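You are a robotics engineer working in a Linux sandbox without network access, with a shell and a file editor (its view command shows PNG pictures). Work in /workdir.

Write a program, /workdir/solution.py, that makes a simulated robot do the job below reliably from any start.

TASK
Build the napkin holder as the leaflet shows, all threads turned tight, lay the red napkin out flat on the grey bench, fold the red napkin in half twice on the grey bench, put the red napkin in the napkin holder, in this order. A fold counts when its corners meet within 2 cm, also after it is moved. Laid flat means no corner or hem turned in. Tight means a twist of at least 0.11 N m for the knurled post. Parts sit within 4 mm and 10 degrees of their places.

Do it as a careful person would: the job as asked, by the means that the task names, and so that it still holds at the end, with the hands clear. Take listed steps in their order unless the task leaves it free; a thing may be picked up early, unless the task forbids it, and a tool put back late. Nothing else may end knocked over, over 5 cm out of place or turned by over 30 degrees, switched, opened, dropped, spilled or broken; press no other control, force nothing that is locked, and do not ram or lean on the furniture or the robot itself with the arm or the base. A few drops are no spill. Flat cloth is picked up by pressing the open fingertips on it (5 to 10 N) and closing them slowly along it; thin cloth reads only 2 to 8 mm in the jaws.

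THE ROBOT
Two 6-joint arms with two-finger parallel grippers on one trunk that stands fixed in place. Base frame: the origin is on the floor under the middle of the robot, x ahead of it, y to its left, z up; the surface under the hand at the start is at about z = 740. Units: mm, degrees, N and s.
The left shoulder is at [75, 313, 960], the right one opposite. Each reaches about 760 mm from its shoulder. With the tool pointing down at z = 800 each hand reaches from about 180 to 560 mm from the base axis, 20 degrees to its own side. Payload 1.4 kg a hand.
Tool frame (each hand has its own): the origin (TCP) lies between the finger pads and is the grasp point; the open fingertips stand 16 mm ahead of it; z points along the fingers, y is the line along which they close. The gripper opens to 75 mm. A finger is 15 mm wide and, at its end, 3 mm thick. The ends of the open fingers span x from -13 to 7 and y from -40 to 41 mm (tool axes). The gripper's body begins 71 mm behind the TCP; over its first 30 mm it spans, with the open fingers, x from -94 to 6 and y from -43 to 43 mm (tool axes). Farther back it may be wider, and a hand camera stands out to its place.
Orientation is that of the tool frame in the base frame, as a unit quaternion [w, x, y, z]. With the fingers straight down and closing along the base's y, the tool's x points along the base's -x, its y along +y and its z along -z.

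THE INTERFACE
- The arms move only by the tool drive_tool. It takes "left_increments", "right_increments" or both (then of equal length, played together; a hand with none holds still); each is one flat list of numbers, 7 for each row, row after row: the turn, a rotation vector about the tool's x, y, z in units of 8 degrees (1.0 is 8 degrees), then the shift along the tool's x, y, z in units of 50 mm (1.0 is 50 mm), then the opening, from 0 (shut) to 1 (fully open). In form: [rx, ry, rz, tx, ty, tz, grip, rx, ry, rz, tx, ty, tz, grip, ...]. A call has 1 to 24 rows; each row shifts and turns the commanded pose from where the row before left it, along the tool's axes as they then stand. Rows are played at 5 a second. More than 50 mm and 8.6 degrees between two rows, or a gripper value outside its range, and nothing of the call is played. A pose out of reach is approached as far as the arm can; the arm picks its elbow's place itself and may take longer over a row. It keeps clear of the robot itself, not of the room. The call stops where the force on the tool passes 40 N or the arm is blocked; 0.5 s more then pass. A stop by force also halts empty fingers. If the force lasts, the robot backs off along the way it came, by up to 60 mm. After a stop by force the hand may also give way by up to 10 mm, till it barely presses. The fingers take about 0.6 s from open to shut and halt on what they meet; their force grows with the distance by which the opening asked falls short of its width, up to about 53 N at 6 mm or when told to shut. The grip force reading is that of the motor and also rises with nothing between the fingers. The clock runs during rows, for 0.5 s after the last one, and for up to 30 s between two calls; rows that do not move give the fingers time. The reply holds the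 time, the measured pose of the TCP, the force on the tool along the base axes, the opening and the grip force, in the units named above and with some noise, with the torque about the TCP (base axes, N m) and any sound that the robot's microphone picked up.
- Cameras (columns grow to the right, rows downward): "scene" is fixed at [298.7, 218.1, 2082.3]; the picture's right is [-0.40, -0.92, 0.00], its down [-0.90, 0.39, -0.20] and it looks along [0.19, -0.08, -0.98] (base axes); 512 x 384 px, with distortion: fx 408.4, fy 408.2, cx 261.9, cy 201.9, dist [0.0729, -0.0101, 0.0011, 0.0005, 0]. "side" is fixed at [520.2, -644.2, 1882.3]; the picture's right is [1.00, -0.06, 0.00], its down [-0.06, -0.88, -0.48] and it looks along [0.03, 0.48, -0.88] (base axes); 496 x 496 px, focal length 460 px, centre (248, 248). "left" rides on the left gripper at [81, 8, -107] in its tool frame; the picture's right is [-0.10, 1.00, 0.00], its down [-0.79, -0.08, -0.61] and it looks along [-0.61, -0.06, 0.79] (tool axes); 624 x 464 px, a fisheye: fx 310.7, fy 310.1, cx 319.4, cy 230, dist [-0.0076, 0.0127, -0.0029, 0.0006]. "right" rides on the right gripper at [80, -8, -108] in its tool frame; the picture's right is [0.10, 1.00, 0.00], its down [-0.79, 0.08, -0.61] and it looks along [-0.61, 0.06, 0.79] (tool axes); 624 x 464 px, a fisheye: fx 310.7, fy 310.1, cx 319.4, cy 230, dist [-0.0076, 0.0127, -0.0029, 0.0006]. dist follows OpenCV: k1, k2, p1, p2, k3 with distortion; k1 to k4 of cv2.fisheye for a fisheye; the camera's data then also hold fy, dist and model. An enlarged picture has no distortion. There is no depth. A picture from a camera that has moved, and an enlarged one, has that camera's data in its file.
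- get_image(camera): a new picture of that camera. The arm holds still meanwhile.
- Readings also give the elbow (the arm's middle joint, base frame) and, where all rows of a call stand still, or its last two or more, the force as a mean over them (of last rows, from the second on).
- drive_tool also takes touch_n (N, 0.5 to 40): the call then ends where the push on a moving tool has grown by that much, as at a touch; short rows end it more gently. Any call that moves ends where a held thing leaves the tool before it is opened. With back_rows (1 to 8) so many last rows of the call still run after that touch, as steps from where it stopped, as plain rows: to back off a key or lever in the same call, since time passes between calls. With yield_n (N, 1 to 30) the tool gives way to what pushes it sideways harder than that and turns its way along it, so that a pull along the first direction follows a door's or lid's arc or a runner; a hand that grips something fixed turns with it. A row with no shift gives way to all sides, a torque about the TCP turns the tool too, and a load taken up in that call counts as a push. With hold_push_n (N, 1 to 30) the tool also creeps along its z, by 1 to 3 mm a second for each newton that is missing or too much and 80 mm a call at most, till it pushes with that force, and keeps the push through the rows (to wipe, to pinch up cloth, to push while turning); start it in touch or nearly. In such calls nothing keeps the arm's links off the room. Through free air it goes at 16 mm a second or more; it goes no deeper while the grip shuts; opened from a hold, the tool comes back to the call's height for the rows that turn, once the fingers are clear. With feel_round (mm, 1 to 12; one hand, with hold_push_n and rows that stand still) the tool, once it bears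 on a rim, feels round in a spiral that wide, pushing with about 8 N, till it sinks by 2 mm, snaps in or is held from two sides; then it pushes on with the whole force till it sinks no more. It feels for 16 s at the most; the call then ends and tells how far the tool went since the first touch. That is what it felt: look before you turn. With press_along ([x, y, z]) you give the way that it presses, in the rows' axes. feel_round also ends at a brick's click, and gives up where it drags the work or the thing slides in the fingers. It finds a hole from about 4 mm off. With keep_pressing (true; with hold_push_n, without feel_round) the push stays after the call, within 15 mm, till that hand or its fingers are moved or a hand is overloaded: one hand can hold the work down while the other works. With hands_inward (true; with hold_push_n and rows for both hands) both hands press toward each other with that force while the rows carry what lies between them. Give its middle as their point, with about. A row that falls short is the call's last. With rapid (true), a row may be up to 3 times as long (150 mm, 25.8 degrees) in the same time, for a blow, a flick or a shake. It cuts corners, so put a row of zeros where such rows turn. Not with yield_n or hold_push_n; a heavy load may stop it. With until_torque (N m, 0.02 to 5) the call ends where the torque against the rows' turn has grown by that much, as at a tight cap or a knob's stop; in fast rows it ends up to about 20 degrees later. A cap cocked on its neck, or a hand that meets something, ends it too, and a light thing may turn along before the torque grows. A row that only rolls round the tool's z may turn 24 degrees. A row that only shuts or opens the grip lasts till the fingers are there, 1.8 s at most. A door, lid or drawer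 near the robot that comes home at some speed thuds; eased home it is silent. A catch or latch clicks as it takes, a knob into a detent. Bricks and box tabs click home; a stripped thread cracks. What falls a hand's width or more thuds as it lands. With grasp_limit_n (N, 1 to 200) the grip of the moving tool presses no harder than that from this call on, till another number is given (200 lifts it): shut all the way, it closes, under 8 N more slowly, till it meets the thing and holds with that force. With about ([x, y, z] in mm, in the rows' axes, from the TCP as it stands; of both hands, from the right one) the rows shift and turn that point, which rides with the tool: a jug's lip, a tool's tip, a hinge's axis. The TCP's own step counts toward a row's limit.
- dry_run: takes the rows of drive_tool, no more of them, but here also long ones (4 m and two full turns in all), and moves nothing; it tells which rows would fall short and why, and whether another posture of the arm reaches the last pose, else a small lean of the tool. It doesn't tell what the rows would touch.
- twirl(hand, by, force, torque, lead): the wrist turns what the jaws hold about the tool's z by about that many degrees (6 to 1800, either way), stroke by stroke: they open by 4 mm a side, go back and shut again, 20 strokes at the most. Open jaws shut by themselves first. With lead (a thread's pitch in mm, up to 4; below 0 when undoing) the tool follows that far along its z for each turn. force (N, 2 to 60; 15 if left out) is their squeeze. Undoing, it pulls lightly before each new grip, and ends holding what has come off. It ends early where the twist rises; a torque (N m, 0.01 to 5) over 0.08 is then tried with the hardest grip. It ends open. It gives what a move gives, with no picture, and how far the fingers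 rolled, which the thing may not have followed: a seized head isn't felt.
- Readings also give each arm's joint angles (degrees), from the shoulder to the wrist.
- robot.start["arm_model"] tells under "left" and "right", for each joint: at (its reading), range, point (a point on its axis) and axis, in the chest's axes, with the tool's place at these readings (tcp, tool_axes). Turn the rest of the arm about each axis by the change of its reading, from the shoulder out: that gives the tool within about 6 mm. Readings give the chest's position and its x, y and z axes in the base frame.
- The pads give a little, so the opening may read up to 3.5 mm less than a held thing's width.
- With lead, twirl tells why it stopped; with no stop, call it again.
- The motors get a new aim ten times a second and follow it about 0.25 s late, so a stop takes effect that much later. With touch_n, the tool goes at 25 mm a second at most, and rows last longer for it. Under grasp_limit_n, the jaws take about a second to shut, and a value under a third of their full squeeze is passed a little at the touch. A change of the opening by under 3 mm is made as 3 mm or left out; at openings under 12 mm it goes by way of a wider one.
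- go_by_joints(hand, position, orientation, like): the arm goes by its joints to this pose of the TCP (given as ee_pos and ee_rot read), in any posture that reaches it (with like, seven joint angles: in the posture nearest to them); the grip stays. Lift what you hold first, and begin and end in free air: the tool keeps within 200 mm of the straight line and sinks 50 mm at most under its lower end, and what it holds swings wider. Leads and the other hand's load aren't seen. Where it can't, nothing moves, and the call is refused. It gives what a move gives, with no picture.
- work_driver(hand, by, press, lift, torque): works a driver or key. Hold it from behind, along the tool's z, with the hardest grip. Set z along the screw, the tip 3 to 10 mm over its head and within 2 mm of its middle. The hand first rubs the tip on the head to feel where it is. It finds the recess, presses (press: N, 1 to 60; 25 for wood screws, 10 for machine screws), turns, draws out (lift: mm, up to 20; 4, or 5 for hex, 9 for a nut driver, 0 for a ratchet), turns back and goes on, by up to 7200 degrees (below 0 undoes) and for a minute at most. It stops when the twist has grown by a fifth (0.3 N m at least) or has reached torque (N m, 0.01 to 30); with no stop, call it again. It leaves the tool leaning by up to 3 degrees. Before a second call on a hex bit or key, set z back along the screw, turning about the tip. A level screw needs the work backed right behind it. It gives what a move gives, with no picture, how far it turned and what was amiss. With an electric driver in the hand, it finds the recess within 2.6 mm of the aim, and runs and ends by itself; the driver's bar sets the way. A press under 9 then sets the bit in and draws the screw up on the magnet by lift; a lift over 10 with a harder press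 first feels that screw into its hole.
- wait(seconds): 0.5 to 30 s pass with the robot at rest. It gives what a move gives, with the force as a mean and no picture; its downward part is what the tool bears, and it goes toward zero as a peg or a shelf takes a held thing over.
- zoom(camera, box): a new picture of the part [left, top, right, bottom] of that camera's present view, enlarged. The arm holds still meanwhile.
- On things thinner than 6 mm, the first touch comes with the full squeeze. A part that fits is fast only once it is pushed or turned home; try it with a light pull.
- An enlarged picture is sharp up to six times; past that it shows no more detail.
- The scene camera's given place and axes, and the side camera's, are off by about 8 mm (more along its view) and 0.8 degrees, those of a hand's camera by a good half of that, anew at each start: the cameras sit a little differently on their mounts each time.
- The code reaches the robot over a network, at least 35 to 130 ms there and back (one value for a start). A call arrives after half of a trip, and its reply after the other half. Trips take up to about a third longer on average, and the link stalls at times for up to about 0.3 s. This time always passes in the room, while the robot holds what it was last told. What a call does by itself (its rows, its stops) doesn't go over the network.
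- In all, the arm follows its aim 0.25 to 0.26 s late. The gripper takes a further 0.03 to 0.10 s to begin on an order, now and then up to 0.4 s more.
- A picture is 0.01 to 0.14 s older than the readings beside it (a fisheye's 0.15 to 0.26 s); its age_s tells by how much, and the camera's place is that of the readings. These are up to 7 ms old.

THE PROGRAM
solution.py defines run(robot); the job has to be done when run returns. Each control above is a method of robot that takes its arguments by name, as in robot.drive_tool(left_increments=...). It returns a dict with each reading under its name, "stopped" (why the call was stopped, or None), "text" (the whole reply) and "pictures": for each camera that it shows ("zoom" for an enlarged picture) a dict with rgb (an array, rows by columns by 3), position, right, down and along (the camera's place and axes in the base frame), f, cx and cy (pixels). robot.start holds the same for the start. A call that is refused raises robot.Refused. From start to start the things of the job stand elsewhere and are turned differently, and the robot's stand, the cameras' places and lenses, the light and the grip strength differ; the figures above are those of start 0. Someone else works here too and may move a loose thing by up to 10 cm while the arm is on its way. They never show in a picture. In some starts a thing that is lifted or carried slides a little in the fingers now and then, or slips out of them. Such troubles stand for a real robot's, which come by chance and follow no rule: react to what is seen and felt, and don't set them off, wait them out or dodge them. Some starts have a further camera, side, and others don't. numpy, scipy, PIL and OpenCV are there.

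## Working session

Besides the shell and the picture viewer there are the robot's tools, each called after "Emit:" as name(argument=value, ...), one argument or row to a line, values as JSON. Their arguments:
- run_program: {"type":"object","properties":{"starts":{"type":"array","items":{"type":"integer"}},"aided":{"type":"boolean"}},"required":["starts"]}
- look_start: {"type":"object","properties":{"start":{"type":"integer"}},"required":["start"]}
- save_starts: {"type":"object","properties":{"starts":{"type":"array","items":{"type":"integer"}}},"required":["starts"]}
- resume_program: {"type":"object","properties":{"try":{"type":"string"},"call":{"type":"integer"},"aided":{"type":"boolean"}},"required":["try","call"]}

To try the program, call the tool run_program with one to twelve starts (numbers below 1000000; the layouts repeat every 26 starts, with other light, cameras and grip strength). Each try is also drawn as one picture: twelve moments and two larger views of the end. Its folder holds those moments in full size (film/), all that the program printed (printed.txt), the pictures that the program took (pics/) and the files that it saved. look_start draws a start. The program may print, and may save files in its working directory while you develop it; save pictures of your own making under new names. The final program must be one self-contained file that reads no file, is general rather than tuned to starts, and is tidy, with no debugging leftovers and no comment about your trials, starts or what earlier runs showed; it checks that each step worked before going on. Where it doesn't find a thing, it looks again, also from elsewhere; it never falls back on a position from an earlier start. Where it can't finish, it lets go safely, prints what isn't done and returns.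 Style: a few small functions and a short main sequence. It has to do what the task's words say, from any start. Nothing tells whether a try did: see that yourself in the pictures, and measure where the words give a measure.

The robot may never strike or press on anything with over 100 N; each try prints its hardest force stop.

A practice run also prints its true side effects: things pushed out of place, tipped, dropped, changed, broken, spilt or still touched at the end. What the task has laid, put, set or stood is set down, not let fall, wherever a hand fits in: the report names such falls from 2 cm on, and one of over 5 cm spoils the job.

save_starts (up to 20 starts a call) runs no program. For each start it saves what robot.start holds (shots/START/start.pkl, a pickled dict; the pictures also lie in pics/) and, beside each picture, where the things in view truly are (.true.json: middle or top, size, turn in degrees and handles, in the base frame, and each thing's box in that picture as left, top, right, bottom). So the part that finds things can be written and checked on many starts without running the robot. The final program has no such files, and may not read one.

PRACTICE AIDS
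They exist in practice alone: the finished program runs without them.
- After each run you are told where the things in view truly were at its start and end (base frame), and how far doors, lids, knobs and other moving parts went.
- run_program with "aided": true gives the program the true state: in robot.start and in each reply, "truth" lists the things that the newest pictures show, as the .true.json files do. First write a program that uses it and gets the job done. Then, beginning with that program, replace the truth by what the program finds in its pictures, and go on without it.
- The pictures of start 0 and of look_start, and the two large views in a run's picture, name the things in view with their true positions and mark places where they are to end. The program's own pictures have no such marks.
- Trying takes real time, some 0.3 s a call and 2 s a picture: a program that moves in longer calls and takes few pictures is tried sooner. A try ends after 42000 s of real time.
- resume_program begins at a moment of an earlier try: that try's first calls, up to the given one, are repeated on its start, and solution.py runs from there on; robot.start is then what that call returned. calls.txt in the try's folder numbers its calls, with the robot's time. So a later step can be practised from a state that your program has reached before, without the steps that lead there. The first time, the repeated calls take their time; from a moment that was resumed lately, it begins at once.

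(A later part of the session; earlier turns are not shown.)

```bash
cd /workdir; cat src/h_handling.py
```

```text
# ---------------------------------------------------------------- carrying the napkin
# Pinches hold the ends of a ridge. A ridge's pose has y along the ridge and x toward the cloth that trails.

PINCH_OPENING, PRE_LIFT = 42.0, 32.0
PLEAT, JAM = 1.1, 4.5  # closer jaws hold no pleat, and wider ones have jammed on a pleat with a flat top
LEANS = np.arange(0, 101, 2.5)
FACES = [5.0, -2.0]
# Balls on the forearm, the wrist and the tool, which the robot keeps from those of its other arm.
GUARDS = [np.array([(215, 0, 45, 45)]), np.array([(72, 0, -82, 33), (70, 0, -52, 31), (4, 0, -10, 48)]),
          np.array([(-92, -33, -74, 12), (-92, 0, -74, 12), (-92, 33, -74, 12), (-2, 0, -15, 33), (-44, 0, -153, 33), (92, 0, -121, 10)])]

# Where a ridge goes as the hanging cloth is pulled out: back and up from its last place, and the fingers' lean toward the cloth.
# It waits at the hang, goes through the swing at a stop per row, and slowly through the touchdown. Then the jaws open by `parting`.
# `rise` gives the shares of the way to the hang that are gone at half height, at full height, and later.
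Pull = collections.namedtuple("Pull", "hang swing touchdown parting rise", defaults=[(0.2, 0.4, 0.7)])
HEM_PULL = Pull([(359, 355, 40), (359, 335, 40)], [(231, 297, 36), (124, 202, 25), (39, 91, 12)], [(-10, 44, 7), (-20, 29, 5), (-10, 10, 3), (0, 2, 0)], 55)
ROUGH_PULL = Pull([(352, 372, 0), (352, 352, 0)], [(241, 345, 0), (137, 280, -8), (59, 147, -16), (16, 52, -20)], [(0, 13, -20)], 55)
FOLD_PULL = Pull([(245, 208, 22), (245, 188, 22)], [(165, 168, 22), (100, 100, 24), (58, 46, 27)], [(28, 17, 30), (0, 10, 30)], 18)
STOW_PULL = Pull([(190, 228, 20), (190, 190, 20)], [(125, 165, 20), (68, 100, 22), (32, 46, 25)], [(12, 17, 28), (0, 8, 28)], 18, (0.05, 0.15, 0.6))


def within_reach(hand, tools, most=14.0, slack=5.0):
    """The tool poses, leaning outward about the fingertips as far as the reach needs, by `most` from one to the next."""
    tips = tools[:, :3, 3] + tools[:, :3, :3] @ FINGERTIPS
    axes = unit(np.cross((tips - shoulder(hand.side)) * [1, 1, 0], Z))

    def leant(leans):
        turns = Rotation.from_rotvec((axes * leans[..., None]).reshape(-1, 3), degrees=True).as_matrix()
        out = np.tile(tools, (len(leans), 1, 1, 1))
        out[..., :3, :3] = turns.reshape(len(leans), -1, 3, 3) @ tools[:, :3, :3]
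        out[..., :3, 3] = tips - out[..., :3, :3] @ FINGERTIPS
        return out

    room = hand.slack(leant(LEANS[:, None]))
    need = LEANS[np.argmax(room >= np.minimum(slack, room.max(0)), 0)]
    order = np.arange(len(need))
    return leant((need - most * np.abs(order[:, None] - order)).max(1)[None])[0], need


def hands_apart(rig, lefts, rights):
    """The least gap between the two arms, over pairs of tool poses: in truth, and as the robot reckons it from its motors."""
    gaps = []
    for tools in zip(lefts, rights):
        a, b = (arm_balls(hand, tool, PINCH_OPENING) for hand, tool in zip(rig.hands, tools))
        guards = [np.concatenate([*map(place_balls, arm_frames(hand.side, hand.joints(tool))[1:], GUARDS)]) for hand, tool in zip(rig.hands, tools)]
        gaps += [ball_gap(a[a[:, 3] > 7], b[b[:, 3] > 7]), ball_gap(*guards)]
    return min(gaps)


def sweep(rig, stops, step=30.0, **options):
    """Move hands together through poses, given as equally long lists."""
    paths = {hand: [] for hand in stops}
    last = {hand: hand.aim for hand in stops}
    for goals in zip(*stops.values()):
        count = max(len(hand.line(goal, step, last[hand])) for hand, goal in zip(stops, goals))
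        for hand, goal in zip(stops, goals):
            paths[hand] += [(blend(last[hand], goal, (i + 1) / count), hand.opening) for i in range(count)]
            last[hand] = goal
    return rig.drive(paths, **options)


def bench_room(room, points, overhang=0.0):
    """How far points of the bench top are from its edges and from the things on it."""
    edges = (BENCH_SIZE / 2 + overhang - np.abs(carry(inv(room.bench), points)[..., :2])).min(-1)
    things = room.clutter + [Block(room.holder, (HOLDER_HALF, HOLDER_HALF, 99)), Block(room.board, (*BOARD_HALF, 99))]
    return np.min([edges] + [block.distance(points) for block in things], 0)


def free_place(room, size, yaw, wanted, overhang=0.0):
    """A place for a rectangle of cloth, clear of other things and near a wanted point."""
    spots = carry(turn(Z, yaw), box(*(np.linspace(-s / 2, s / 2, 11) for s in size), (0,)))
    middles = box(np.arange(300, 620, 10), np.arange(-200, 240, 10), (CLOTH_Z,))
    margins = bench_room(room, middles[:, None] + spots, overhang).min(1)
    scores = np.minimum(margins, 18 + margins / 10) - norm((middles[:, :2] - wanted) * [0.15, 0.05])
    return flat_pose(*middles[scores.argmax(), :2], yaw, CLOTH_Z)


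# `skew` is that of the cloth there, to the ridge. An exact pinch is aimed by the hand's camera, and an even one has to draw in both sides alike.
# At a brim the fingers lean outward with their straight sides to the cloth, so as to take nothing but the lower layer's hem.
Pinch = collections.namedtuple("Pinch", "place closing cost skew exact even opening press brim leans faces shut", defaults=(0.0, 0.0, True, False, PINCH_OPENING, 12.0, False, (0, 10, 20, 27, 38), False, 0.0))


class Carry:
    """A way for the hands to take the napkin by a ridge and bring that through `stops`. `pinches` gives the choices for each of its ends."""

    roll = 0.0  # the fingers' lean toward the cloth as they take it

    def __init__(self, room, pinches, inward, widest=0.0):
        self.room, self.grips, self.cost = room, {}, np.inf
        places = np.array([choices[0].place for choices in pinches])
        if len(places) == 2:
            inward = square_to(places[1] - places[0]) * np.sign(square_to(places[1] - places[0]) @ inward)
        self.start = flat_pose(*places.mean(0), heading(inward), CLOTH_Z)
        self.span = self.width = norm(places[-1] - places[0])
        self.widest = max(widest, self.span) * (len(places) - 1)
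        self.pinches = {np.sign(square_to(inward) @ (choices[0].place - places.mean(0))): choices for choices in pinches}
        self.shifts = dict.fromkeys(room.rig.hands, 0.0)

    def tools(self, hand, sign, pinch, grip, span):
        righting = swivel(Z, -pinch.skew * np.clip(np.arange(len(self.stops) - 1) / 2, 0, 1))
        stops = np.array([flat_pose(*at(stop)[:2], heading(stop[:3, 0]), stop[2, 3]) for stop in self.stops[1:]]) if pinch.faces else self.stops[1:]
        tools, leans = within_reach(hand, moved(stops @ shift(y=sign * span / 2) @ righting @ grip, self.shifts[hand]))
        return np.r_[[self.start @ shift(y=sign * self.span / 2) @ turn(Y, -self.roll) @ grip], tools], leans

    def ways(self, hand, sign, most=9):
        """The cheapest ways in which a hand can carry one end: (cost, tool poses, pinch, grip)."""
        found, outward = [], sign * self.start[:3, 1]
        options = [(pinch.cost + (lean / 13) ** 2, pinch, flat_pose(*pinch.place, heading(pinch.closing), CLOTH_Z + abs(lean) / 10) @ turn(X, lean) @ turn(Z, yaw) @ DOWN @ pose(-FINGERTIPS))
                   for pinch in self.pinches[sign] for lean in {*pinch.leans, *np.negative(pinch.leans)} for yaw in (90, -90)]
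        options = [(cost + max(0, 280 - self.span) * max(0, 0.45 + outward @ tool[:3, 2]) / 4 * abs(sign), pinch, tool)
                   for cost, pinch, tool in options if not pinch.brim or (outward @ tool[:3, [0, 2]]).max() < 0]
        if self.pinches[sign][0].faces:
            pinch = self.pinches[sign][0]
            options = [((55 - lean) / 2, pinch, self.start @ shift(FACES[0], sign * self.span / 2, FACES[1]) @ turn(X, -sign * lean) @ DOWN @ pose(-FINGERTIPS)) for lean in pinch.leans]
        for cost, pinch, tool in sorted(options, key=lambda option: option[0]):
            if len(found) < most and hand.slack(tool) > 2.5:
                grip = inv(self.start @ shift(y=sign * self.span / 2)) @ tool
                tools, leans = (np.concatenate(part) for part in zip(*[self.tools(hand, sign, pinch, grip, span) for span in {self.span, self.widest}]))
                margin = hand.slack(tools).min()
                if margin > 1:
                    margin = min(margin, self.room.clearance(hand, moved(tools, (8 + self.roll / 3) * Z), pinch.opening * (not pinch.faces), other=False)[0],
                                 self.room.clearance(hand, moved(tools[1:], 8 * Z), self.parting * (not pinch.faces), other=False).min())
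                if margin > 1:
                    found.append((cost + leans.max() / 6 + leans[-1] / 4 + 2 * max(0, 5 - margin), tools, pinch, grip))
        return found

    def plan(self, hand=None):
        """Choose the grips, for both hands or for the given one; the cost stays infinite where there are none."""
        hands = [hand] if hand else self.room.rig.hands
        signs = [0] if hand else [hand.side * np.sign(self.stops[:, 1, 1].sum()) for hand in hands]
        for ways in sorted(itertools.product(*map(self.ways, hands, signs)), key=lambda ways: sum(way[0] for way in ways)):
            cost = sum(way[0] for way in ways)
            if cost < self.cost and len(ways) == 2:
                gap = hands_apart(self.room.rig, ways[0][1], ways[1][1])
                cost += np.inf if gap < 6 else max(0, 20 - gap) / 3
            if cost < self.cost:
                self.cost, self.grips = cost, {hand: (sign, *way[2:]) for hand, sign, way in zip(hands, signs, ways)}
        return self

    def paths(self, first, last=None):
        return {hand: self.tools(hand, *grip, self.width)[0][first:last] for hand, grip in self.grips.items()}

    def approach(self, cloth, openings):
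        """Bring the hands over their places, and see that the napkin still lies there."""
        require(self.grips, "the hands cannot reach the napkin")
        for hand, path in self.paths(0, 1).items():
            travel(self.room, hand, moved(backed(path[0], 25), 25 * Z), openings[hand])
        require(lies_still(self.room, cloth), "the napkin has been moved")


class Drape(Carry):
    """Pinch the napkin, lift it till it hangs, and pull it out on the bench. As the jaws open, the trailing finger stands still."""

    def __init__(self, room, pinches, inward, end, pull, widest=0.0):
        super().__init__(room, pinches, inward, widest)
        self.end, self.pull, self.parting = end, pull, pull.parting
        back, height, lean = pull.hang[0]
        lift = [blend(self.start, end @ shift(back), share) @ shift(z=z) @ turn(Y, -share * lean)
                for share, z in zip((0, 0, *pull.rise, 1), (0, 50, 0.55 * height, *[height + 25] * 3))]
        lay = [end @ shift(x, 0, z) @ turn(Y, -lean) for x, z, lean in pull.hang + pull.swing + pull.touchdown]
        self.stops = np.array(lift + lay + [lay[-1] @ shift(-pull.parting / 2, 0, z) for z in (0, 50)])

    def held(self):
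        return all(hand.width > PLEAT for hand in self.grips)

    def take(self, cloth):
        """Returns by how much the hands' own cameras corrected their places, or nothing if a hand has no hold."""
        return take_pleats(self.room.rig, cloth, {hand: (path[0], self.grips[hand][1]) for hand, path in self.paths(0, 1).items()})

    def through(self, first, last, step):
        """Go through stops; where the robot halts on the way, go on from the next one."""
        hand = next(iter(self.grips))
        for _ in range(3):
            if not sweep(self.room.rig, self.paths(first, last), step):
                break
            path = self.paths(first, last)[hand]
            first += min(len(path) - 1, norm(path[:, :3, 3] - at(hand.pose)).argmin() + 1)

    def play(self, cloth):
        rig, landing = self.room.rig, 8 + len(self.pull.swing)
        self.approach(cloth, {hand: grip[1].opening for hand, grip in self.grips.items()})
        shifts = self.take(cloth)
        require(shifts, "a pinch did not take")
        self.shifts = shifts
        self.through(1, 6, 40)
        if self.widest > self.span and self.held():
            self.stretch()
        self.through(6, 7, 30)
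        rig.update(rig.robot.wait(seconds=1.0))
        watch_hang(self)
        self.through(7, 8, 15)
        rig.drive({hand: [(tool, 0) for tool in path] for hand, path in self.paths(8, landing).items()}, rapid=True)
        self.through(landing, -2, 14)
        print("   down", [hand.width for hand in self.grips])
        watch_down(self)
        self.leave()

    def stretch(self):
        """Move the hands apart till the soft arms begin to lag, as the cloth between them comes taut."""
        left, right = self.room.rig.hands
        lags = [norm(at(left.aim) - at(right.aim)) - norm(at(left.pose) - at(right.pose))]
        while self.width < self.widest and self.held() and lags[-1] < min(lags) + 7:
            self.width = min(self.width + 12, self.widest)
            sweep(self.room.rig, self.paths(5, 6))
            lags.append(norm(at(left.aim) - at(right.aim)) - norm(at(left.pose) - at(right.pose)))
        self.width -= max(0, lags[-1] - min(lags) - 5)

    def leave(self):
        rig, paths, shares = self.room.rig, self.paths(-3), np.linspace(0, 1, 2 + self.parting // 15)[1:]
        opening = {hand: [(blend(*path[:2], share), share * self.parting) for share in shares] for hand, path in paths.items()}
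        rising = {hand: [(blend(*path[1:], share), self.parting) for share in (0, 0.4, 1)] for hand, path in paths.items()}
        if rig.drive({hand: opening[hand] + rising[hand] for hand in paths}):
            rig.drive({hand: rising[hand][:1] * 3 + rising[hand] for hand in paths})
        rig.drive({hand: [(path[-1], max(self.parting, PINCH_OPENING))] * 2 for hand, path in paths.items()})


class Scoop(Drape):
    """Take a folded napkin by its last fold: the lower finger skims the bench and gets under the fold as the jaws shut."""

    roll = 28.0
    bite = ((-8, 30), (-2, 26), (4, 20), (8, 14), (10, 0), (10, 0), (10, 0))  # the lower fingertip's way from the fold, and the opening

    def take(self, cloth):
        rig, paths, shifts = self.room.rig, self.paths(0, 1), dict.fromkeys(self.grips, np.zeros(3))

        def tool(hand, ahead, opening, rise):
            return moved(paths[hand][0], self.start[:3, :3] @ (ahead * X + turn(Y, -self.roll)[:3, 0] * max(opening, 3) / 2 + rise * Z) + shifts[hand])

        sweep(rig, {hand: [tool(hand, *self.bite[0], 8)] for hand in paths}, 20)
        rig.settle({hand: tool(hand, *self.bite[0], 8) for hand in paths}, 2.0, 1)
        shifts = {hand: seen_shift(hand, cloth, self.grips[hand][1].place, shifts[hand]) for hand in paths}
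        rig.settle({hand: tool(hand, *self.bite[0], 4) for hand in paths}, 1.3, 3)
        lags = {hand: at(hand.aim) - at(tool(hand, *self.bite[0], 4)) for hand in paths}
        watch_pinch(rig, 'before')
        steps = [(*self.bite[0], rise, force) for rise, force in ((2, 0), (0, 0), (-1, 1.5), (-1, 3))] + [(*step, -1, 3) for step in self.bite[1:]]
        rows = {hand: [(hand.pushing(moved(tool(hand, ahead, opening, rise), lags[hand]), -force * Z, FINGERTIPS), opening) for ahead, opening, rise, force in steps] for hand in paths}
        stop = rig.drive(rows)
        if stop:
            rig.drive({hand: rows[hand][-4:] for hand in paths})
        wait_for_squeeze(rig, paths)
        print("   scooped", stop and stop[:60], [hand.width for hand in paths])
        watch_pinch(rig, 'shut')
        return shifts if self.held() else {}


class Slide(Carry):
    """Press a fingertip of each hand on the napkin at two spots, and move these on the bench: both by a motion, or apart till they are `widest`."""

    parting = 0

    def __init__(self, room, spots, motion=np.eye(4), widest=0.0):
        along = unit(spots[1] - spots[0])
        super().__init__(room, [[Pinch(spot, turn(Z, by)[:2, :2] @ along, opening=0) for by in (0, 30, 60, 90, 120, 150)] for spot in spots], square_to(along), widest)
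        shares = np.linspace(0, 1, 2 + int(apart(self.start, motion @ self.start)[1] / 5))
        self.stops = np.array([blend(self.start, motion @ self.start, share) for share in shares])

    def play(self, cloth):
        rig, paths = self.room.rig, self.paths(0)
        self.approach(cloth, dict.fromkeys(paths, 0))
        for width in np.arange(self.widest, self.span, -8)[::-1]:
            self.width = width
            paths = {hand: [*paths[hand], *path] for hand, path in self.paths(-1).items()}
        sweep(rig, {hand: [moved(path[0], 6 * Z)] for hand, path in paths.items()}, 20)
        rig.settle({hand: moved(path[0], 6 * Z) for hand, path in paths.items()}, 2.0, 1)
        steps = [(0, 3, 0), (0, 0, 0), (0, 0, 2), (0, 0, 4), *((i, 0, 6) for i in range(len(paths[rig.left]))), (-1, 0, 6)]
        rig.drive({hand: [(hand.pushing(moved(path[i], rise * Z), -force * Z, FINGERTIPS), 0) for i, rise, force in steps] for hand, path in paths.items()})
        sweep(rig, {hand: [moved(hand.pose, rise * Z) for rise in (0, 10, 50)] for hand in paths}, 20)


def watch_hang(drape):
    pass


def watch_down(drape):
    pass


def take_pleats(rig, cloth, targets):
    """Pinch, and pinch anew where the jaws are empty, jammed, or off the middle that they are to hold; returns the corrections of all hands, or of none."""
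    shifts, drawn = {hand: np.zeros(3) for hand in targets}, dict.fromkeys(targets, 0.0)
    for tilt in (1.5, 3.0, 0.0, 1.5):
        tools = {hand: moved(tool @ pose(FINGERTIPS) @ turn(X, tilt * np.sign(tool[:2, 1] @ pinch.closing) * (not pinch.even)) @ pose(-FINGERTIPS), 4 * Z)
                 for hand, (tool, pinch) in targets.items()}
        sweep(rig, {hand: [moved(tool, shifts[hand])] for hand, tool in tools.items()}, 20)
        rig.settle({hand: moved(tool, shifts[hand]) for hand, tool in tools.items()}, 2.0, 1)
        for hand, (tool, pinch) in targets.items():
            if pinch.exact and not drawn[hand]:
                shifts[hand] = seen_shift(hand, cloth, pinch.place, shifts[hand])
        if any(hand.slack(moved(tool, shifts[hand])) < 0 for hand, tool in tools.items()):
            break
        rig.settle({hand: moved(tool, shifts[hand]) for hand, tool in tools.items()}, 1.3, 3)
        openings = {hand: hand.opening for hand in targets}
        watch_pinch(rig, 'before')
        press_and_close(rig, {hand: pinch for hand, (_, pinch) in targets.items()})
        print("   pinched", tilt, [(hand.name, hand.width) for hand in tools])
        watch_pinch(rig, 'shut')
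        for hand, (_, pinch) in list(targets.items()):
            miss = 0.0
            if pinch.even and hand.width > PLEAT:
                drawn[hand] += (openings[hand] - 14) / 2
                miss, openings[hand] = off_middle(hand, cloth, pinch, drawn[hand] + 5), 32
                shifts[hand] = shifts[hand] - np.r_[miss * pinch.closing, 0]
                print("   after", hand.name, round(miss, 1))
            if hand.width > PLEAT and (not pinch.even or abs(miss) < 3.5 and hand.width < JAM):
                shifts[hand] = shifts[hand] + np.r_[miss * pinch.closing, 0]
                del targets[hand], openings[hand]
        if not targets:
            return shifts
        let_go(rig, openings, 6)
    return {}


def watch_pinch(rig, name):
    pass


def press_and_close(rig, pinches):
    """Press the open fingertips on the cloth and close them slowly, with a jiggle that keeps the joints from sticking."""
    rests = {hand: moved(hand.aim, -6 * Z) for hand in pinches}

    def pressed(hand, width, share=1.0, jiggle=0.0):
        return hand.pushing(rests[hand], -share * pinches[hand].press * Z, FINGERTIPS) @ shift(jiggle), width

    rig.drive({hand: [pressed(hand, hand.opening, share) for share in (0, 0.3, 0.6, 1, 1)] for hand in pinches})
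    if rig.drive({hand: [pressed(hand, width, 1, 0.6 * (i % 2)) for i, width in enumerate(np.maximum([*np.arange(hand.opening, 11, -5)[1:], 0, 0], pinch.shut))] for hand, pinch in pinches.items()}):
        rig.drive({hand: [pressed(hand, hand.width)] * 2 + [pressed(hand, pinch.shut)] * 3 for hand, pinch in pinches.items()})
    sweep(rig, {hand: [rest] for hand, rest in rests.items()}, 15)
    wait_for_squeeze(rig, [hand for hand, pinch in pinches.items() if not pinch.shut])


def wait_for_squeeze(rig, hands):
    for _ in range(8):
        if any(hand.squeeze < 25 and hand.width > PLEAT for hand in hands):
            rig.update(rig.robot.wait(seconds=0.7))


def let_go(rig, openings, height):
    rig.drive({hand: [(backed(hand.aim, by), width) for by, width in ((6, hand.opening), (6, opening), (6, opening), (height, opening))]
               for hand, opening in openings.items()})
```

```bash
cd /workdir; cat src/i_napkin.py; cat tests/cloth_common.py
```

```text
# ---------------------------------------------------------------- spreading and folding the napkin

HEM_INSET = 7.0 + PINCH_OPENING / 2  # from the held hem to the middle of a pinch
SIDE_INSET = 11.0
# An inner layer slips through the jaws. So the first fold leaves the lower layer a brim, by which it is held while the upper one drapes over it.
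BRIM = 13.0


def tip_pinches(cloth, tip, inward, neat):
    """The ways to pinch at a tip of the outline, for a ridge that has the cloth on its inward side."""
    pinches = []
    if tip.true > 0.4:
        hem, side = sorted(tip.ways, key=lambda way: way @ inward)
        skew = wrap(heading(side) - heading(inward))
        pinches += [Pinch(tip.place + SIDE_INSET * hem + HEM_INSET * side, turn(Z, by)[:2, :2] @ side, abs(by) / 2, skew) for by in (0, 12, -12)]
    spots = tip.place + box(range(-50, 51, 3), range(-50, 51, 3), (0,))[:, :2]
    for by in () if neat else (0, 30, -30, 60, -60, 90):
        closing = turn(Z, by)[:2, :2] @ inward
        depth = np.minimum(*(cloth.read(cloth.depth, spots + s * PINCH_OPENING / 2 * closing) for s in (1, -1)))
        misses = norm(spots - tip.place) + 50 * np.maximum(0, 10 - depth)
        pinches.append(Pinch(spots[misses.argmin()], closing, abs(by) / 8 + misses.min() / 4, exact=False))
    return sorted(pinches, key=lambda pinch: pinch.cost)


def holds(room, cloth):
    """Pairs of tips by which to lift the napkin, with their promise: true corners, a hem between them, and a wide span."""
    for a, b in itertools.combinations(cloth.tips, 2):
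        span, along = norm(b.place - a.place), unit(b.place - a.place)
        inward = square_to(along) * np.sign((cloth.centre - a.place) @ square_to(along))
        beyond = ((a.place - cloth.outline) @ inward).max()
        hem = max(tip.true * (max(tip.ways @ way) > 0.97) for tip, way in ((a, along), (b, -along))) * (beyond < 20)
        if 150 < span < NAPKIN + 25:
            offsets = cloth.plan.points[..., :2] - a.place
            hem += max(0, cloth.squareness(np.abs(offsets @ inward - 30) < 40, along)) / 2
            yield 100 * (a.true + b.true) + 70 * hem + 0.4 * span - 0.7 * beyond - 0.3 * (a.angle + b.angle) + 10 * room.whims(()), a, b, inward


def plan_spread(room, cloth, may_finish):
    """The most promising lift. Held by two true corners, the napkin is pulled toward the robot and should come to lie flat.
    Else it is pulled away, which leaves the corners that hung lowest near at hand."""
    yaw, depth = heading(room.bench[:, 0]), NAPKIN - HEM_INSET - PINCH_OPENING / 2
    toward = free_place(room, (NAPKIN, NAPKIN), yaw, (410, 20)) @ shift(NAPKIN / 2 - depth)
    away = free_place(room, (depth, NAPKIN + 50), yaw + 180, (440, 30)) @ shift(-depth / 2)
    best = (-np.inf, None)
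    for promise, a, b, inward in sorted(holds(room, cloth), key=lambda hold: -hold[0])[:40]:
        for neat in (True, False)[not (may_finish and min(a.true, b.true) > 0.4 and inward[0] > 0):]:
            if promise + 100 * neat - 15 > best[0]:
                pinches = [tip_pinches(cloth, tip, inward, neat) for tip in (a, b)]
                way = (inward, toward, HEM_PULL) if neat else (-inward * np.sign(inward[0]), away, ROUGH_PULL)
                drape = Drape(room, pinches, *way, NAPKIN + 5).plan()
                print("   hold", a.place.round(), b.place.round(), round(a.true, 1), round(b.true, 1), round(promise), round(heading(inward)), neat, drape.cost)
                best = max(best, (promise + 100 * neat - drape.cost, drape), key=lambda choice: choice[0])
    for tip in sorted(cloth.tips, key=lambda tip: tip.angle - 100 * tip.true + 10 * room.whims(())):
        for hand in room.rig.hands if best[1] is None else ():
            drape = Drape(room, [tip_pinches(cloth, tip, unit(cloth.centre - tip.place), False)], -X[:2], away, ROUGH_PULL).plan(hand)
            best = max(best, (-drape.cost, drape), key=lambda choice: choice[0])
    require(best[1], "no part of the napkin is within reach")
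    return best[1]


def plan_smoothing(room, cloth):
    """Pull apart the ends of the shorter diagonal of a nearly flat napkin, if that falls short."""
    frame = cloth.rectangle()[0]
    diagonals = [cloth.outline[[reach.argmin(), reach.argmax()]] for reach in (cloth.outline @ (frame[:2, 0] + s * frame[:2, 1]) for s in (1, -1))]
    for a, b in sorted(diagonals, key=lambda ends: norm(ends[1] - ends[0])):
        if 440 < norm(b - a) < DIAGONAL - 6:
            slide = Slide(room, np.array([a, b]) + np.outer((22, -22), unit(b - a)), widest=DIAGONAL - 38).plan()
            if slide.grips:
                return slide
    return None


def is_flat(cloth):
    """Whether the napkin lies flat with no corner or hem turned in."""
    corners = np.array([tip.place for tip in cloth.tips if tip.true > 0.2])
    if len(corners) != 4 or cloth.share < 0.95:
        return False
    hems = np.linspace(corners, np.roll(corners, 1, 0), 24)
    return norm(hems[-1] - hems[0]).min() > NAPKIN - 15 and norm(hems[..., None, :] - cloth.outline).min(-1).max() < 12


def middle_pinches(cloth, across, insets, aside=0.0):
    """Pinches just inside the edges that lie in a direction and against it, on the napkin's middle line or `aside` farther from the robot."""
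    across, middle, half = cloth.side(across)
    along, steps, pinches, stripes = square_to(across) * np.sign(square_to(across)[0]), np.arange(-225, 226), [], []
    for outward, inset in zip((across, -across), insets):
        edge = middle + half * outward
        covered = cloth.read(cloth.mask, strip(edge, along, steps, np.arange(15, 45, 3)[:, None] * -outward)).mean(1)
        place = cloth.edge(edge + along * (covered @ steps / covered.sum() + aside), outward) - inset * outward
        pinches.append(place)
        stripes.append(stripe_wave(cloth.read(cloth.red, strip(place, along, steps[150:300], np.arange(8, 24, 2)[:, None] * -outward)), steps[150:300]))
    askew = wave_shift(stripes[0] / stripes[1]) / 2
    return [Pinch(place + by * along, along, even=True) for place, by in zip(pinches, (askew, -askew))]


def at_brim(pinch):
    return pinch._replace(brim=True, leans=(20, 27))


def fold_drape(room, pinches, kind=Drape):
    """Lift the napkin by its middle line, so that the halves hang side by side, and pull them out together."""
    span, yaw = norm(pinches[0].place - pinches[1].place), heading(room.bench[:, 0])
    for wanted in (390, 450):
        middle = free_place(room, (NAPKIN / 2, span + 50), yaw, (wanted, 10))
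        drape = kind(room, [[pinch] for pinch in pinches], middle[:2, 0], middle @ shift(PINCH_OPENING / 2 - NAPKIN / 4), FOLD_PULL).plan()
        if drape.grips:
            break
    return drape


def plan_first_fold(room, cloth):
    return fold_drape(room, middle_pinches(cloth, Y[:2], (SIDE_INSET, SIDE_INSET), BRIM / 2))


def plan_second_fold(room, pinches):
    """The first of the pinches is at the open edge."""
    brim, closed = (pinch._replace(opening=48, press=9) for pinch in pinches)
    return fold_drape(room, [at_brim(brim), closed])


def plan_turn(room, cloth, opened):
    """Turn the once folded napkin on the bench, so that both hands reach the middle of its long edges. Also gives the open edge's new direction."""
    opened, middle, _ = cloth.side(opened)
    start, best = flat_pose(*middle, heading(opened), CLOTH_Z), (np.inf, None, None)
    for by, aside in itertools.product((65, -65, 80, -80), (-15, 15)):
        end = free_place(room, (NAPKIN / 2, NAPKIN), heading(room.bench[:, 0]) + by, (400, aside + 20), 45)
        fold = plan_second_fold(room, [Pinch(carry(end, (x, 0, 0))[:2], end[:2, 1]) for x in (NAPKIN / 4 - 6, 10 - NAPKIN / 4)])
        if fold.cost < best[0]:
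            slide = Slide(room, carry(start, np.outer((1, -1), (np.sign(by) * 55, 100, 0)))[:, :2], end @ inv(start)).plan()
            print("   turn", by, at(end), slide.cost, fold.cost)
            best = min(best, (slide.cost / 2 + fold.cost + 2 * room.whims(()), slide, end[:2, 0]), key=lambda choice: choice[0])
    require(best[1], "the folded napkin cannot be turned")
    return best[1:]


def crease_pinches(cloth, inward, opened):
    """At both ends of the second fold, from which the napkin lies `inward`; the first is at the open edge."""
    (inward, middle, length), (opened, _, half), pinches = cloth.side(inward), cloth.side(opened), []
    for outward, inset in ((opened, 9), (-opened, 16)):
        corner = middle - length * inward + half * outward
        crease, edge = cloth.edge(corner - 25 * outward, -inward), cloth.edge(corner + 30 * inward, outward)
        pinches.append(Pinch(crease + ((edge - crease) @ outward - inset) * outward, -inward, opening=30))
    return [at_brim(pinches[0]), pinches[1]]


def plan_stow(room, pinches, holder):
    """Lift the folded napkin by its second fold, and pull it out in the holder."""
    best = (np.inf, None)
    for yaw, by in itertools.product((0, 90, 180, 270), (0, 10, -10)):
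        end = holder @ turn(Z, yaw + by) @ shift(-82, 0, HOLDER_TOP + 2)
        if end[0, 0] > 0.7:
            scoop = Scoop(room, [[pinch] for pinch in pinches], -pinches[0].closing, end, STOW_PULL).plan()
            best = min(best, (scoop.cost + abs(by) / 3, scoop), key=lambda choice: choice[0])
    return best[1]
def loose_blocks(room):
    """dev: unassembled parts as obstacles, from the truth"""
    out = []
    for t in room.rig.robot.truth:
        if 'centre' in t and t['name'] in ('wire rail', 'name plate', 'knurled post'):
            half = {'wire rail': (5, 85, 72), 'name plate': (40, 5, 50), 'knurled post': (22, 22, 30)}[t['name']]
            out.append(Block(flat_pose(*(np.array(t['centre']) + room.off)[:2], t['yaw']), half))
    return out
def unbuilt(robot):
    room = surveyed(robot); park(room, *room.rig.hands); find_clutter(room); room.heap = []
    room.clutter += loose_blocks(room)
    return room
_zoom = Rig.zoom
def _zoom2(s, *a, **k):
    s.last_zoom = _zoom(s, *a, **k); return s.last_zoom
Rig.zoom = _zoom2
def look(room, name):
    c = find_napkin(room); z = room.rig.last_zoom
    z.truth = things(room.rig, 'red napkin'); z.grey = room.grey; z.off = room.off; keep(z, name); c.view = z; c.name = name
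    c.open = z.truth[0]['lies_open'] if z.truth else -1; c.tc = np.array(z.truth[0]['own_corners']) + room.off if z.truth else np.zeros((4, 3))
    checkpoint(room, name); clock(room, f'{name} open {c.open} share {c.share:.2f}')
    return c
def mark(c, d):
    p = [g[1].place for g in d.grips.values()]; c.view.marks = [(p[0], p[-1])] + [(g[1].place - 19 * g[1].closing, g[1].place + 19 * g[1].closing) for g in d.grips.values()]; keep(c.view, c.name)
    print('   plan', round(d.cost), [(h.name, at(t[0])[:2].round().tolist(), round(heading(t[0][:3, 0])), [round(float(np.degrees(np.arccos(np.clip(-p[2, 2], -1, 1))))) for p in t[[0, 6, -1]]]) for h, t in {h: d.tools(h, *g, d.span)[0] for h, g in d.grips.items()}.items()], at(d.end).round())
def gaps(tc): return [round(float(norm(tc[a] - tc[b]))) for a, b in itertools.combinations(range(4), 2)]
def relink(room):
    for p in room.parts: p.kind = {'post': POST, 'rail': RAIL}.get(p.kind.name, PLATE); p.balls = p.kind.balls
tag = ['']
def snap(room, name, cams):
    for cam in cams:
        if cam == 'side' and cam not in room.rig.robot.start['pictures'] and not getattr(room, 'side', True): continue
        try: v = room.rig.picture(cam) if cam == 'side' else getattr(room.rig, cam).picture()
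        except Exception: continue
        v.truth = things(room.rig, 'red napkin'); v.off = room.off; v.hands = [(h.pose, h.width) for h in room.rig.hands]; keep(v, f'{tag[0]}_{name}_{cam}')
def offs(d, tc):
    """corners in the frame of the drape's end, rounded"""
    return carry(inv(d.end), tc).round().astype(int).tolist() if len(tc) else None
def tcs(room):
    t = things(room.rig, 'red napkin'); return np.array(t[0]['own_corners']) + room.off if t else np.zeros((0, 3))
def watch_hang(d):
    if tag[0][:1] in 'fs': snap(d.room, 'hang', ['side']); print('   hang', offs(d, tcs(d.room)))
def watch_down(d):
    if tag[0][:1] in 'fs': snap(d.room, 'down', ['side']); print('   down', offs(d, tcs(d.room)))
def pair_gaps(tc): return sorted(gaps(tc))
def folds(room, c, story):
    room.mishaps = 0; tag[0] = 'f1'
    d = plan_fold(room, c); mark(c, d); d.play(c)
    c = look(room, 'f1'); story.append(f'f1 {pair_gaps(c.tc)[:2]} {c.rectangle()[1].round()}'); print('   laid', offs(d, c.tc))
    return fold2(room, c, story)
def fold2(room, c, story):
    s = plan_turn(room, c); s.play(c)
    c = look(room, 't'); story.append(f't {pair_gaps(c.tc)[:2]}'); tag[0] = 'f2'
    d = plan_fold(room, c, s.opened); mark(c, d); d.width -= 4; d.play(c)
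    c = look(room, 'f2'); story.append(f'f2 {pair_gaps(c.tc)[-1]} {c.rectangle()[1].round()}'); print('   laid', offs(d, c.tc))
    return c
def stow_test(room, c, story, k, opened, into=None):
    tag[0] = f's{k}'; held = unit(c.tc.mean(0)[:2] - c.centre) * (1 if opened else -1)
    d = plan_stow(room, c, held, flat_pose(390, 0, 0, CLOTH_Z) if into is None else into); mark(c, d); d.play(c)
    c = look(room, f's{k}'); story.append(f'{"O" if opened else "C"} {pair_gaps(c.tc)[-1]} {c.rectangle()[1].round()}'); print('   laid', offs(d, c.tc))
    return c
def run_no(): return int(_os.getcwd().split('/')[-1].split('_')[0])
```

```bash
cd /workdir; cat > tests/t7.py <<'E'
@guard
def run(robot):
    src = f'090_start{start_no()}'
    room, _ = restore(robot, src, first_t(src)); relink(room); rig = room.rig
    for h in rig.hands: h.squeeze = 0
    c = look(room, 't'); d = plan_arch(room, c, unit(c.tc.mean(0)[:2] - c.centre)); c = go(room, c, d, 'a')
    for name in 'bc':
        if pair_gaps(c.tc)[-1] > 25: return
        opened = d.end[:2, 1] * next(g[0] for g in d.grips.values() if g[1].brim or g[1].faces)
        d = fold_drape(room, crease_pinches(c, d.end[:2, 0], opened), Scoop); c = go(room, c, d, name)
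E
./py - <<'E'
from sub import sub
sub('h_handling.py','((55 - lean) / 2','((58 - lean) / 2')
E
python3 build.py tests/cloth_common.py tests/t7c.py tests/t7.py; grep -c "def run" solution.py; cat src/g_cloth.py
```

```text
4


# ---------------------------------------------------------------- seeing the napkin

NAPKIN, DIAGONAL, CLOTH_Z = 375.0, 530.0, BENCH_Z + 2
STRIPES, FIRST_STRIPE = 50.0, 38.5  # from stripe to stripe, and about how far the first is from a hem
Tip = collections.namedtuple("Tip", "place ways angle true")  # a kink of the outline; `true` is near 1 at a flat corner of the napkin


def redness(logs):
    """High on the napkin, low on its stripes, and about nil on grey and on wood."""
    return logs @ np.float32([1.0, -1.7, 0.7])


def square_to(way):
    return np.array([-way[1], way[0]])


def strip(start, way, steps, aside):
    """Points at steps along a way, each in a row that reaches aside."""
    return start + steps[:, None, None] * way + aside


def stripe_wave(reds, steps):
    """The stripes of a strip as a complex wave, whose angle tells where they lie."""
    profile = reds.mean(1)
    return (profile.mean() - profile) @ np.exp(2j * np.pi * steps / STRIPES)


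def wave_shift(wave):
    return np.angle(wave) * STRIPES / (2 * np.pi)


class Cloth:
    """The napkin as it lies in a plan of the bench."""

    def __init__(self, plan, grey):
        self.plan, cell = plan, plan.cell
        red = redness(plan.logs - grey)
        self.red = red = (red - np.median(red[plan.seen & (red < 0.2)])) * plan.seen
        strong = cv2.morphologyEx(np.uint8(red > 0.35), cv2.MORPH_OPEN, disc(3 / cell))
        mask = cv2.morphologyEx(strong, cv2.MORPH_CLOSE, disc(16 / cell)) | cv2.dilate(strong, disc(16 / cell)) & (red > 0.08)
        mask = np.uint8(cv2.GaussianBlur(np.float32(mask), (0, 0), 2 / cell) > 0.7)
        contour = max(cv2.findContours(mask, cv2.RETR_EXTERNAL, cv2.CHAIN_APPROX_NONE)[0], key=cv2.contourArea, default=None)
        require(contour is not None and cv2.contourArea(contour) * cell ** 2 > 8000, "the napkin is not in sight")
        self.mask = cv2.drawContours(np.zeros_like(mask), [contour], 0, 1, -1)
        self.depth = cv2.distanceTransform(self.mask, cv2.DIST_L2, 5) * cell
        self.share = self.mask.sum() * (cell / NAPKIN) ** 2
        self.centre = plan.place(np.argwhere(self.mask).mean(0))
        line = ndimage.gaussian_filter1d(plan.place(contour[:, 0, ::-1]), 1.5, axis=0, mode="wrap")
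        gone = np.r_[0, np.cumsum(norm(np.diff(line, axis=0)))]
        self.outline = np.stack([np.interp(np.arange(0, gone[-1]), gone, c) for c in line.T], -1)
        slope = sum(part * cv2.Sobel(cv2.GaussianBlur(red, (0, 0), 1.5 / cell), -1, *order) for part, order in ((1, (0, 1)), (1j, (1, 0))))
        self.weave = slope ** 4 / (np.abs(slope) ** 2 + 1e-6) * (self.depth > 5)

    def read(self, image, points):
        cells = self.plan.cells(points)[..., ::-1]
        return sample(np.float32(image), cells.reshape(len(cells), -1, 2)).reshape(cells.shape[:-1])

    def squareness(self, where, way):
        """From -1 to 1, how well the stripes in a part of the plan run along and across a direction."""
        weave = self.weave[where]
        return (weave.sum() / complex(*unit(way)) ** 4).real / (np.abs(weave).sum() + 1e-3)

    def tips(self, arm=26):
        ahead, behind = (unit(np.roll(self.outline, s, 0) - self.outline) for s in (-arm, arm))
        angles = np.degrees(np.arccos(np.clip((ahead * behind).sum(1), -1, 1)))
        angles[self.read(self.mask, self.outline + 8 * unit(ahead + behind)) < 0.5] = 180
        return [self.tip(i, angles[i]) for i in np.flatnonzero((angles == ndimage.minimum_filter1d(angles, arm, mode="wrap")) & (angles < 155))]

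    def tip(self, index, angle):
        sides = [np.take(self.outline, index + s * np.arange(8, 52), 0, mode="wrap") for s in (1, -1)]
        ways = np.array([unit(side[22:].mean(0) - side[:22].mean(0)) for side in sides])
        bent = max(np.ptp(side @ square_to(way)) for side, way in zip(sides, ways))
        place = sides[0].mean(0) + ways[0] * np.linalg.lstsq(np.c_[ways[0], -ways[1]], sides[1].mean(0) - sides[0].mean(0), rcond=None)[0][0]
        stripes = self.squareness(norm(self.plan.points[..., :2] - place) < 70, turn(Z, 45)[:2, :2] @ ways.sum(0))
        steps = np.arange(12, 12 + STRIPES)
        tucks = [wave_shift(stripe_wave(self.read(self.red, strip(place, way, steps, steps[::4, None] * other)), steps - FIRST_STRIPE)) for way, other in (ways, ways[::-1])]
        flaws = np.array([abs(ways[0] @ ways[1]) / 0.35, bent / 7, norm(place - self.outline[index]) / 12, (1 - stripes) / 0.7, *np.divide(tucks, 9)])
        return Tip(place if flaws[2] < 0.7 else self.outline[index], ways, angle, float(np.exp(-(flaws ** 4).sum())))

    def rectangle(self):
        """The pose of the smallest rectangle round the napkin, with y along its longer sides, and its size."""
        middle, size, angle = cv2.minAreaRect(np.float32(self.outline))
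        return flat_pose(*middle, angle + 90 * (size[0] > size[1])), np.sort(size)

    def side(self, way):
        """The rectangle's axis that is nearest to a direction, its middle, and its half size along that axis."""
        frame, size = self.rectangle()
        axis = np.abs(way @ frame[:2, :2]).argmax()
        return frame[:2, axis] * np.sign(frame[:2, axis] @ way), at(frame)[:2], size[axis] / 2

    def edge(self, near, outward):
        """Where a line through a point near the outline leaves the napkin."""
        line = near + np.arange(25, -60, -0.5)[:, None] * outward
        return line[np.argmax(self.read(self.mask, line) > 0.5)]

    def margin(self, near, outward):
        """The wave of the top layer's stripes, counted from the outline inward. It moves on by as much as a lower layer sticks out."""
        steps = np.arange(22, 22 + 2 * STRIPES)
        return stripe_wave(self.read(self.red, strip(self.edge(near, outward), -outward, steps, np.arange(-15, 16, 3)[:, None] * square_to(outward))), steps)


def find_napkin(room):
    """Look at the napkin from above, with the hands out of the way."""
    park(room, *room.rig.hands)
    wide = room.rig.overview()
    outline = Cloth(bench_plan(room, wide, CLOTH_Z, 2.0), room.grey).outline
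    low, high = outline.min(0) - 30, outline.max(0) + 30
    near = room.rig.zoom(wide, box(*zip(low, high), (CLOTH_Z,)))
    return Cloth(Plan(near, CLOTH_Z, low, high, 1.0), room.grey)


def lies_still(room, cloth):
    """Whether no red shows from above beside the place where the napkin lay."""
    plan = bench_plan(room, room.rig.overview(), CLOTH_Z, 3.0)
    red = plan.points[cv2.erode(np.uint8((redness(plan.logs - room.grey) > 0.5) & plan.seen), disc(1)) > 0][:, :2]
    return sum(cv2.pointPolygonTest(np.float32(cloth.outline[::4]), tuple(point), True) < -10 for point in red) * plan.cell ** 2 < 1000


def seen_shift(hand, cloth, place, guess, reach=18):
    """How far the hand's own camera finds the cloth round a place from where the plan has it."""
    view = hand.picture()
    plan = Plan(view, CLOTH_Z, place + guess[:2] - 64, place + guess[:2] + 64, 1.0)
    valid = plan.seen & ~shaded(plan, view, place_balls(hand.pose, hand_balls(hand.width)[:-8]))
    points = np.dstack(np.mgrid[:128 + 2 * reach, :128 + 2 * reach]) + plan.low - reach - guess[:2]
    scores = cv2.matchTemplate(cloth.read(cloth.red, points), cv2.GaussianBlur(redness(plan.logs), (0, 0), 1.5), cv2.TM_CCOEFF_NORMED, mask=np.uint8(valid))
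    best = np.unravel_index(np.nan_to_num(scores).argmax(), scores.shape)
    print("   seen", hand.name, reach - np.array(best), scores[best], valid.mean())
    return guess + np.r_[reach - np.array(best), 0.0] * (scores[best] > 0.75)


def off_middle(hand, cloth, pinch, drawn):
    """By the stripes in the hand's picture, how far along its closing way the jaws stand from the cloth's point that is to be pinched.
    The cloth has been drawn in from each side by about `drawn`."""
    view, tip, steps = hand.picture(), carry(hand.pose, FINGERTIPS)[:2], 27 + hand.width / 2 + np.arange(STRIPES)
    aside = np.arange(0, 16, 2)[:, None] * square_to(pinch.closing) * np.sign(square_to(pinch.closing) @ (cloth.centre - pinch.place))
    pulls = []
    for way in (pinch.closing, -pinch.closing):
        pixels = view.project(np.pad(strip(tip, way, steps, aside), [(0, 0), (0, 0), (0, 1)], constant_values=CLOTH_Z))
        seen = stripe_wave(redness(np.log(sample(view.rgb, pixels) + 20.0)), steps)
        planned = stripe_wave(cloth.read(cloth.red, strip(pinch.place, way, steps + drawn, aside)), steps)
        pulls.append(wave_shift(planned / seen))
    return (pulls[0] - pulls[1]) / 2
```

Emit:
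resume_program(
  try="090_start3",
  call=109,
  aided=true,
)

```text
start 3: the program ran to its end; ended at 282 s after 80 calls; force stops 0; side effects: none; picture: runs/131_start3/film.png
truly, at the start (base frame, mm): napkin holder middle [508.0, -368.0, 752.0], turned 42.0 degrees; name plate middle [340.0, 391.0, 769.0], turned -103.0 degrees; wire rail middle [527.0, 383.0, 778.0], turned -103.0 degrees; knurled post middle [647.0, 407.0, 751.0], turned 43.0 degrees; wire rail middle [510.0, 315.0, 778.0], turned -103.0 degrees; knurled post middle [386.0, 378.0, 760.0], turned -58.0 degrees; red napkin middle [506.0, -6.0, 759.0], its own corners [[539.0, 16.0, 741.0], [593.0, -76.0, 742.0], [491.0, -103.0, 741.0], [377.0, 105.0, 741.0]], 24% lying open; grey bench top [648.0, -20.0, 740.0], turned -90.0 degrees; napkin holder top [508.0, -368.0, 752.0], turned 42.0 degrees; rail board middle [465.0, 361.0, 755.0], turned -103.0 degrees
truly, at the end (base frame, mm): napkin holder middle [508.0, -368.0, 752.0], turned 42.0 degrees; name plate middle [340.0, 391.0, 769.0], turned -103.0 degrees; wire rail middle [527.0, 383.0, 778.0], turned -103.0 degrees; knurled post middle [647.0, 407.0, 751.0], turned 43.0 degrees; wire rail middle [510.0, 315.0, 778.0], turned -103.0 degrees; knurled post middle [386.0, 378.0, 760.0], turned -58.0 degrees; red napkin middle [397.0, -1.0, 744.0], its own corners [[506.0, -81.0, 741.0], [459.0, -105.0, 741.0], [453.0, -110.0, 741.0], [489.0, -90.0, 741.0]], 28% lying open; grey bench top [648.0, -20.0, 740.0], turned -90.0 degrees; napkin holder top [508.0, -368.0, 752.0], turned 42.0 degrees; rail board middle [465.0, 361.0, 755.0], turned -103.0 degrees
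a 382 x 196 -181 -187  190 y -88  -93  -92  -90 z -1  -1   4  -1 [0.0, 0.0] 8
 draw 365 x 187 -172 -178  181 y -79  -88  -86  -81 z -1  -1   4  -1 [4.1, 57.5] 0.8 [-0.3 -2.   0. ]
 shut 366 x 189 -172 -177  182 y -79  -88  -87  -80 z -1  -1   4  -1 [4.1, 2.0]
 hang  90 x 295  214  207  293 y -96  -97 -102 -110 z 45  46  43  67 [2.0, 2.0]
 down  60 x 183  137  131  166 y -92 -116 -121 -102 z -1  -1  -1  -1 [2.0, 2.0]
 laid  60 x 184  137  131  167 y -92 -116 -121 -101 z -1  -1  -1  -1 [18.0, 16.3]
```

```bash
cd /workdir/dev; rm -f ../a.png; ../py grid2.py 131_start3 4 390 290 adraw aout ain0 ain1 ain2 ain3 ashut adown; grep tip ../runs/131_start3/log.txt
```

```text
   tip [-0.8, -103.2, 3.2]
   tip [-0.4, -101.7, 3.8]
   tip [0.3, -100.2, 3.8]
   tip [2.0, -97.6, 3.9]
   tip [4.1, -94.3, 3.8]
```

View /workdir/a.png

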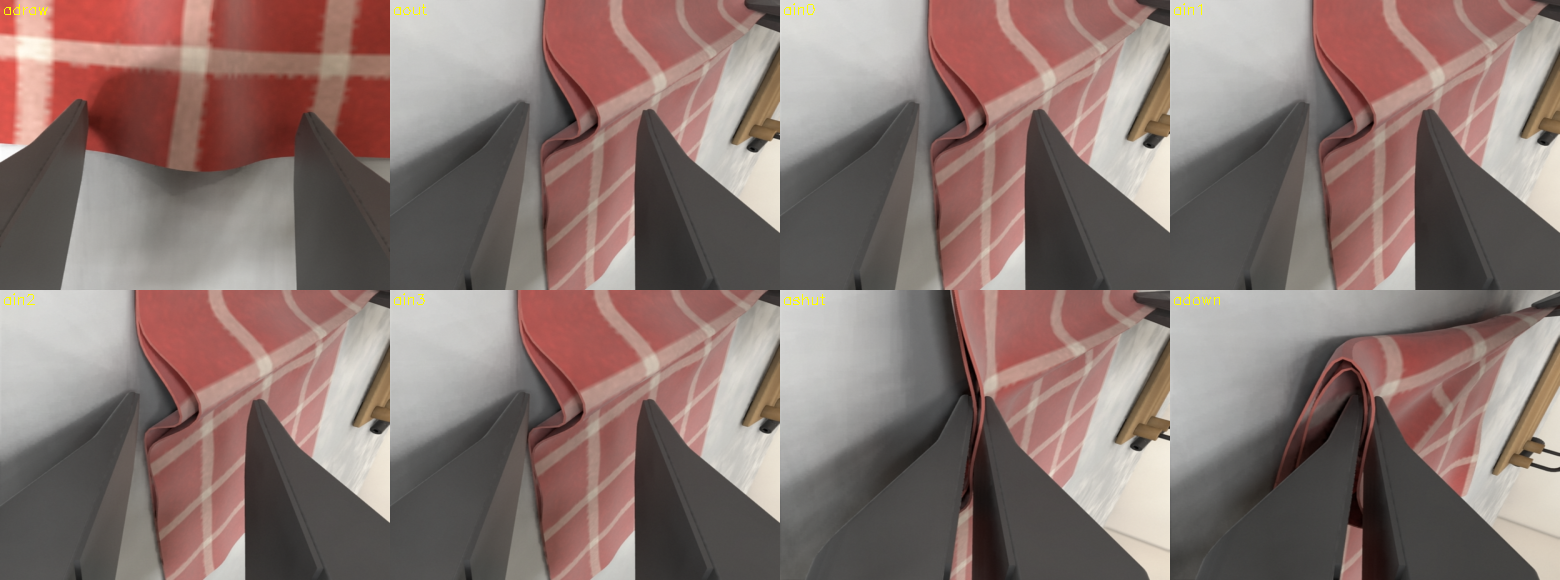

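```bash
cd /workdir/dev; rm -f ../a.png; ls ../runs/131_start3 | head -40; cat pick.py grid2.py | head -50
```

```text
a.pk
a.png
a_hang_side.pk
a_hang_side.png
adown.pk
adown.png
adraw.pk
adraw.png
ain0.pk
ain0.png
ain1.pk
ain1.png
ain2.pk
ain2.png
ain3.pk
ain3.png
aout.pk
aout.png
ashut.pk
ashut.png
calls.pkl
calls.txt
ck_111.pkl
ck_189.pkl
film
film.png
log.txt
pics
printed.txt
solution.py
t.pk
t.png
# pick.py RUN cols size start/name[:label] ...  -> a.png (name@ = plan view)
import sys,os
from vc import *
run,cols,size=sys.argv[1],int(sys.argv[2]),int(sys.argv[3])
tiles=[]
for it in sys.argv[4:]:
    it,_,lab=it.partition(':'); s,n=it.split('/'); r=f'{run}_start{s}'; tile=np.zeros((size,size,3),np.uint8)
    if os.path.exists(f'/workdir/runs/{r}/{n.rstrip("@")}.png'):
        if n.endswith('@'):
            c=cl(r,n[:-1]); im=drawcloth(c,c.tc,1,28); n+=' %.2f'%c.open
        else: im=np.array(Image.open(f'/workdir/runs/{r}/{n}.png').convert('RGB'))
        k=size/max(*im.shape[:2],430*('@' in n)); im=cv2.resize(im,None,fx=k,fy=k,interpolation=cv2.INTER_AREA)[:size,:size]; tile[:im.shape[0],:im.shape[1]]=im
        cv2.putText(tile,f'{s} {n} {lab}',(2,size-5),0,.45,(255,255,0),1)
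    tiles.append(tile)
while len(tiles)%cols: tiles.append(np.zeros((size,size,3),np.uint8))
save('/workdir/a.png',np.vstack([np.hstack(tiles[i:i+cols]) for i in range(0,len(tiles),cols)]))
# grid2.py RUN cols w h names...
import sys
from util import *
run,cols,w,h=sys.argv[1],*map(int,sys.argv[2:5]); t=[]
for n in sys.argv[5:]:
    r,_,m=n.rpartition('/'); p=f'/workdir/runs/{r or run}/{m}.png'
    try: im=cv2.resize(np.array(Image.open(p).convert('RGB')),(w,h),interpolation=cv2.INTER_AREA)
    except Exception: im=np.zeros((h,w,3),np.uint8)
    cv2.putText(im,n[-24:],(2,14),0,.5,(255,255,0),1); t.append(im)
while len(t)%cols: t.append(np.zeros((h,w,3),np.uint8))
save('/workdir/a.png',np.vstack([np.hstack(t[i:i+cols]) for i in range(0,len(t),cols)]))
```

```bash
cd /workdir/dev; rm -f ../a.png; ../py - <<'E'
from util import *
a=np.array(Image.open('/workdir/runs/131_start3/a_hang_side.png').convert('RGB')); print(a.shape)
t=[cv2.resize(a[60:300,130:370],(520,520),interpolation=cv2.INTER_CUBIC)]
for n in ('t','a'): 
    im=np.array(Image.open(f'/workdir/runs/131_start3/{n}.png').convert('RGB')); k=520/max(im.shape[:2]); im=cv2.resize(im,None,fx=k,fy=k); z=np.zeros((520,520,3),np.uint8); z[:im.shape[0],:im.shape[1]]=im[:520,:520]; t.append(z)
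save('/workdir/a.png',np.hstack(t))
E
```

```text
(496, 496, 3)
```

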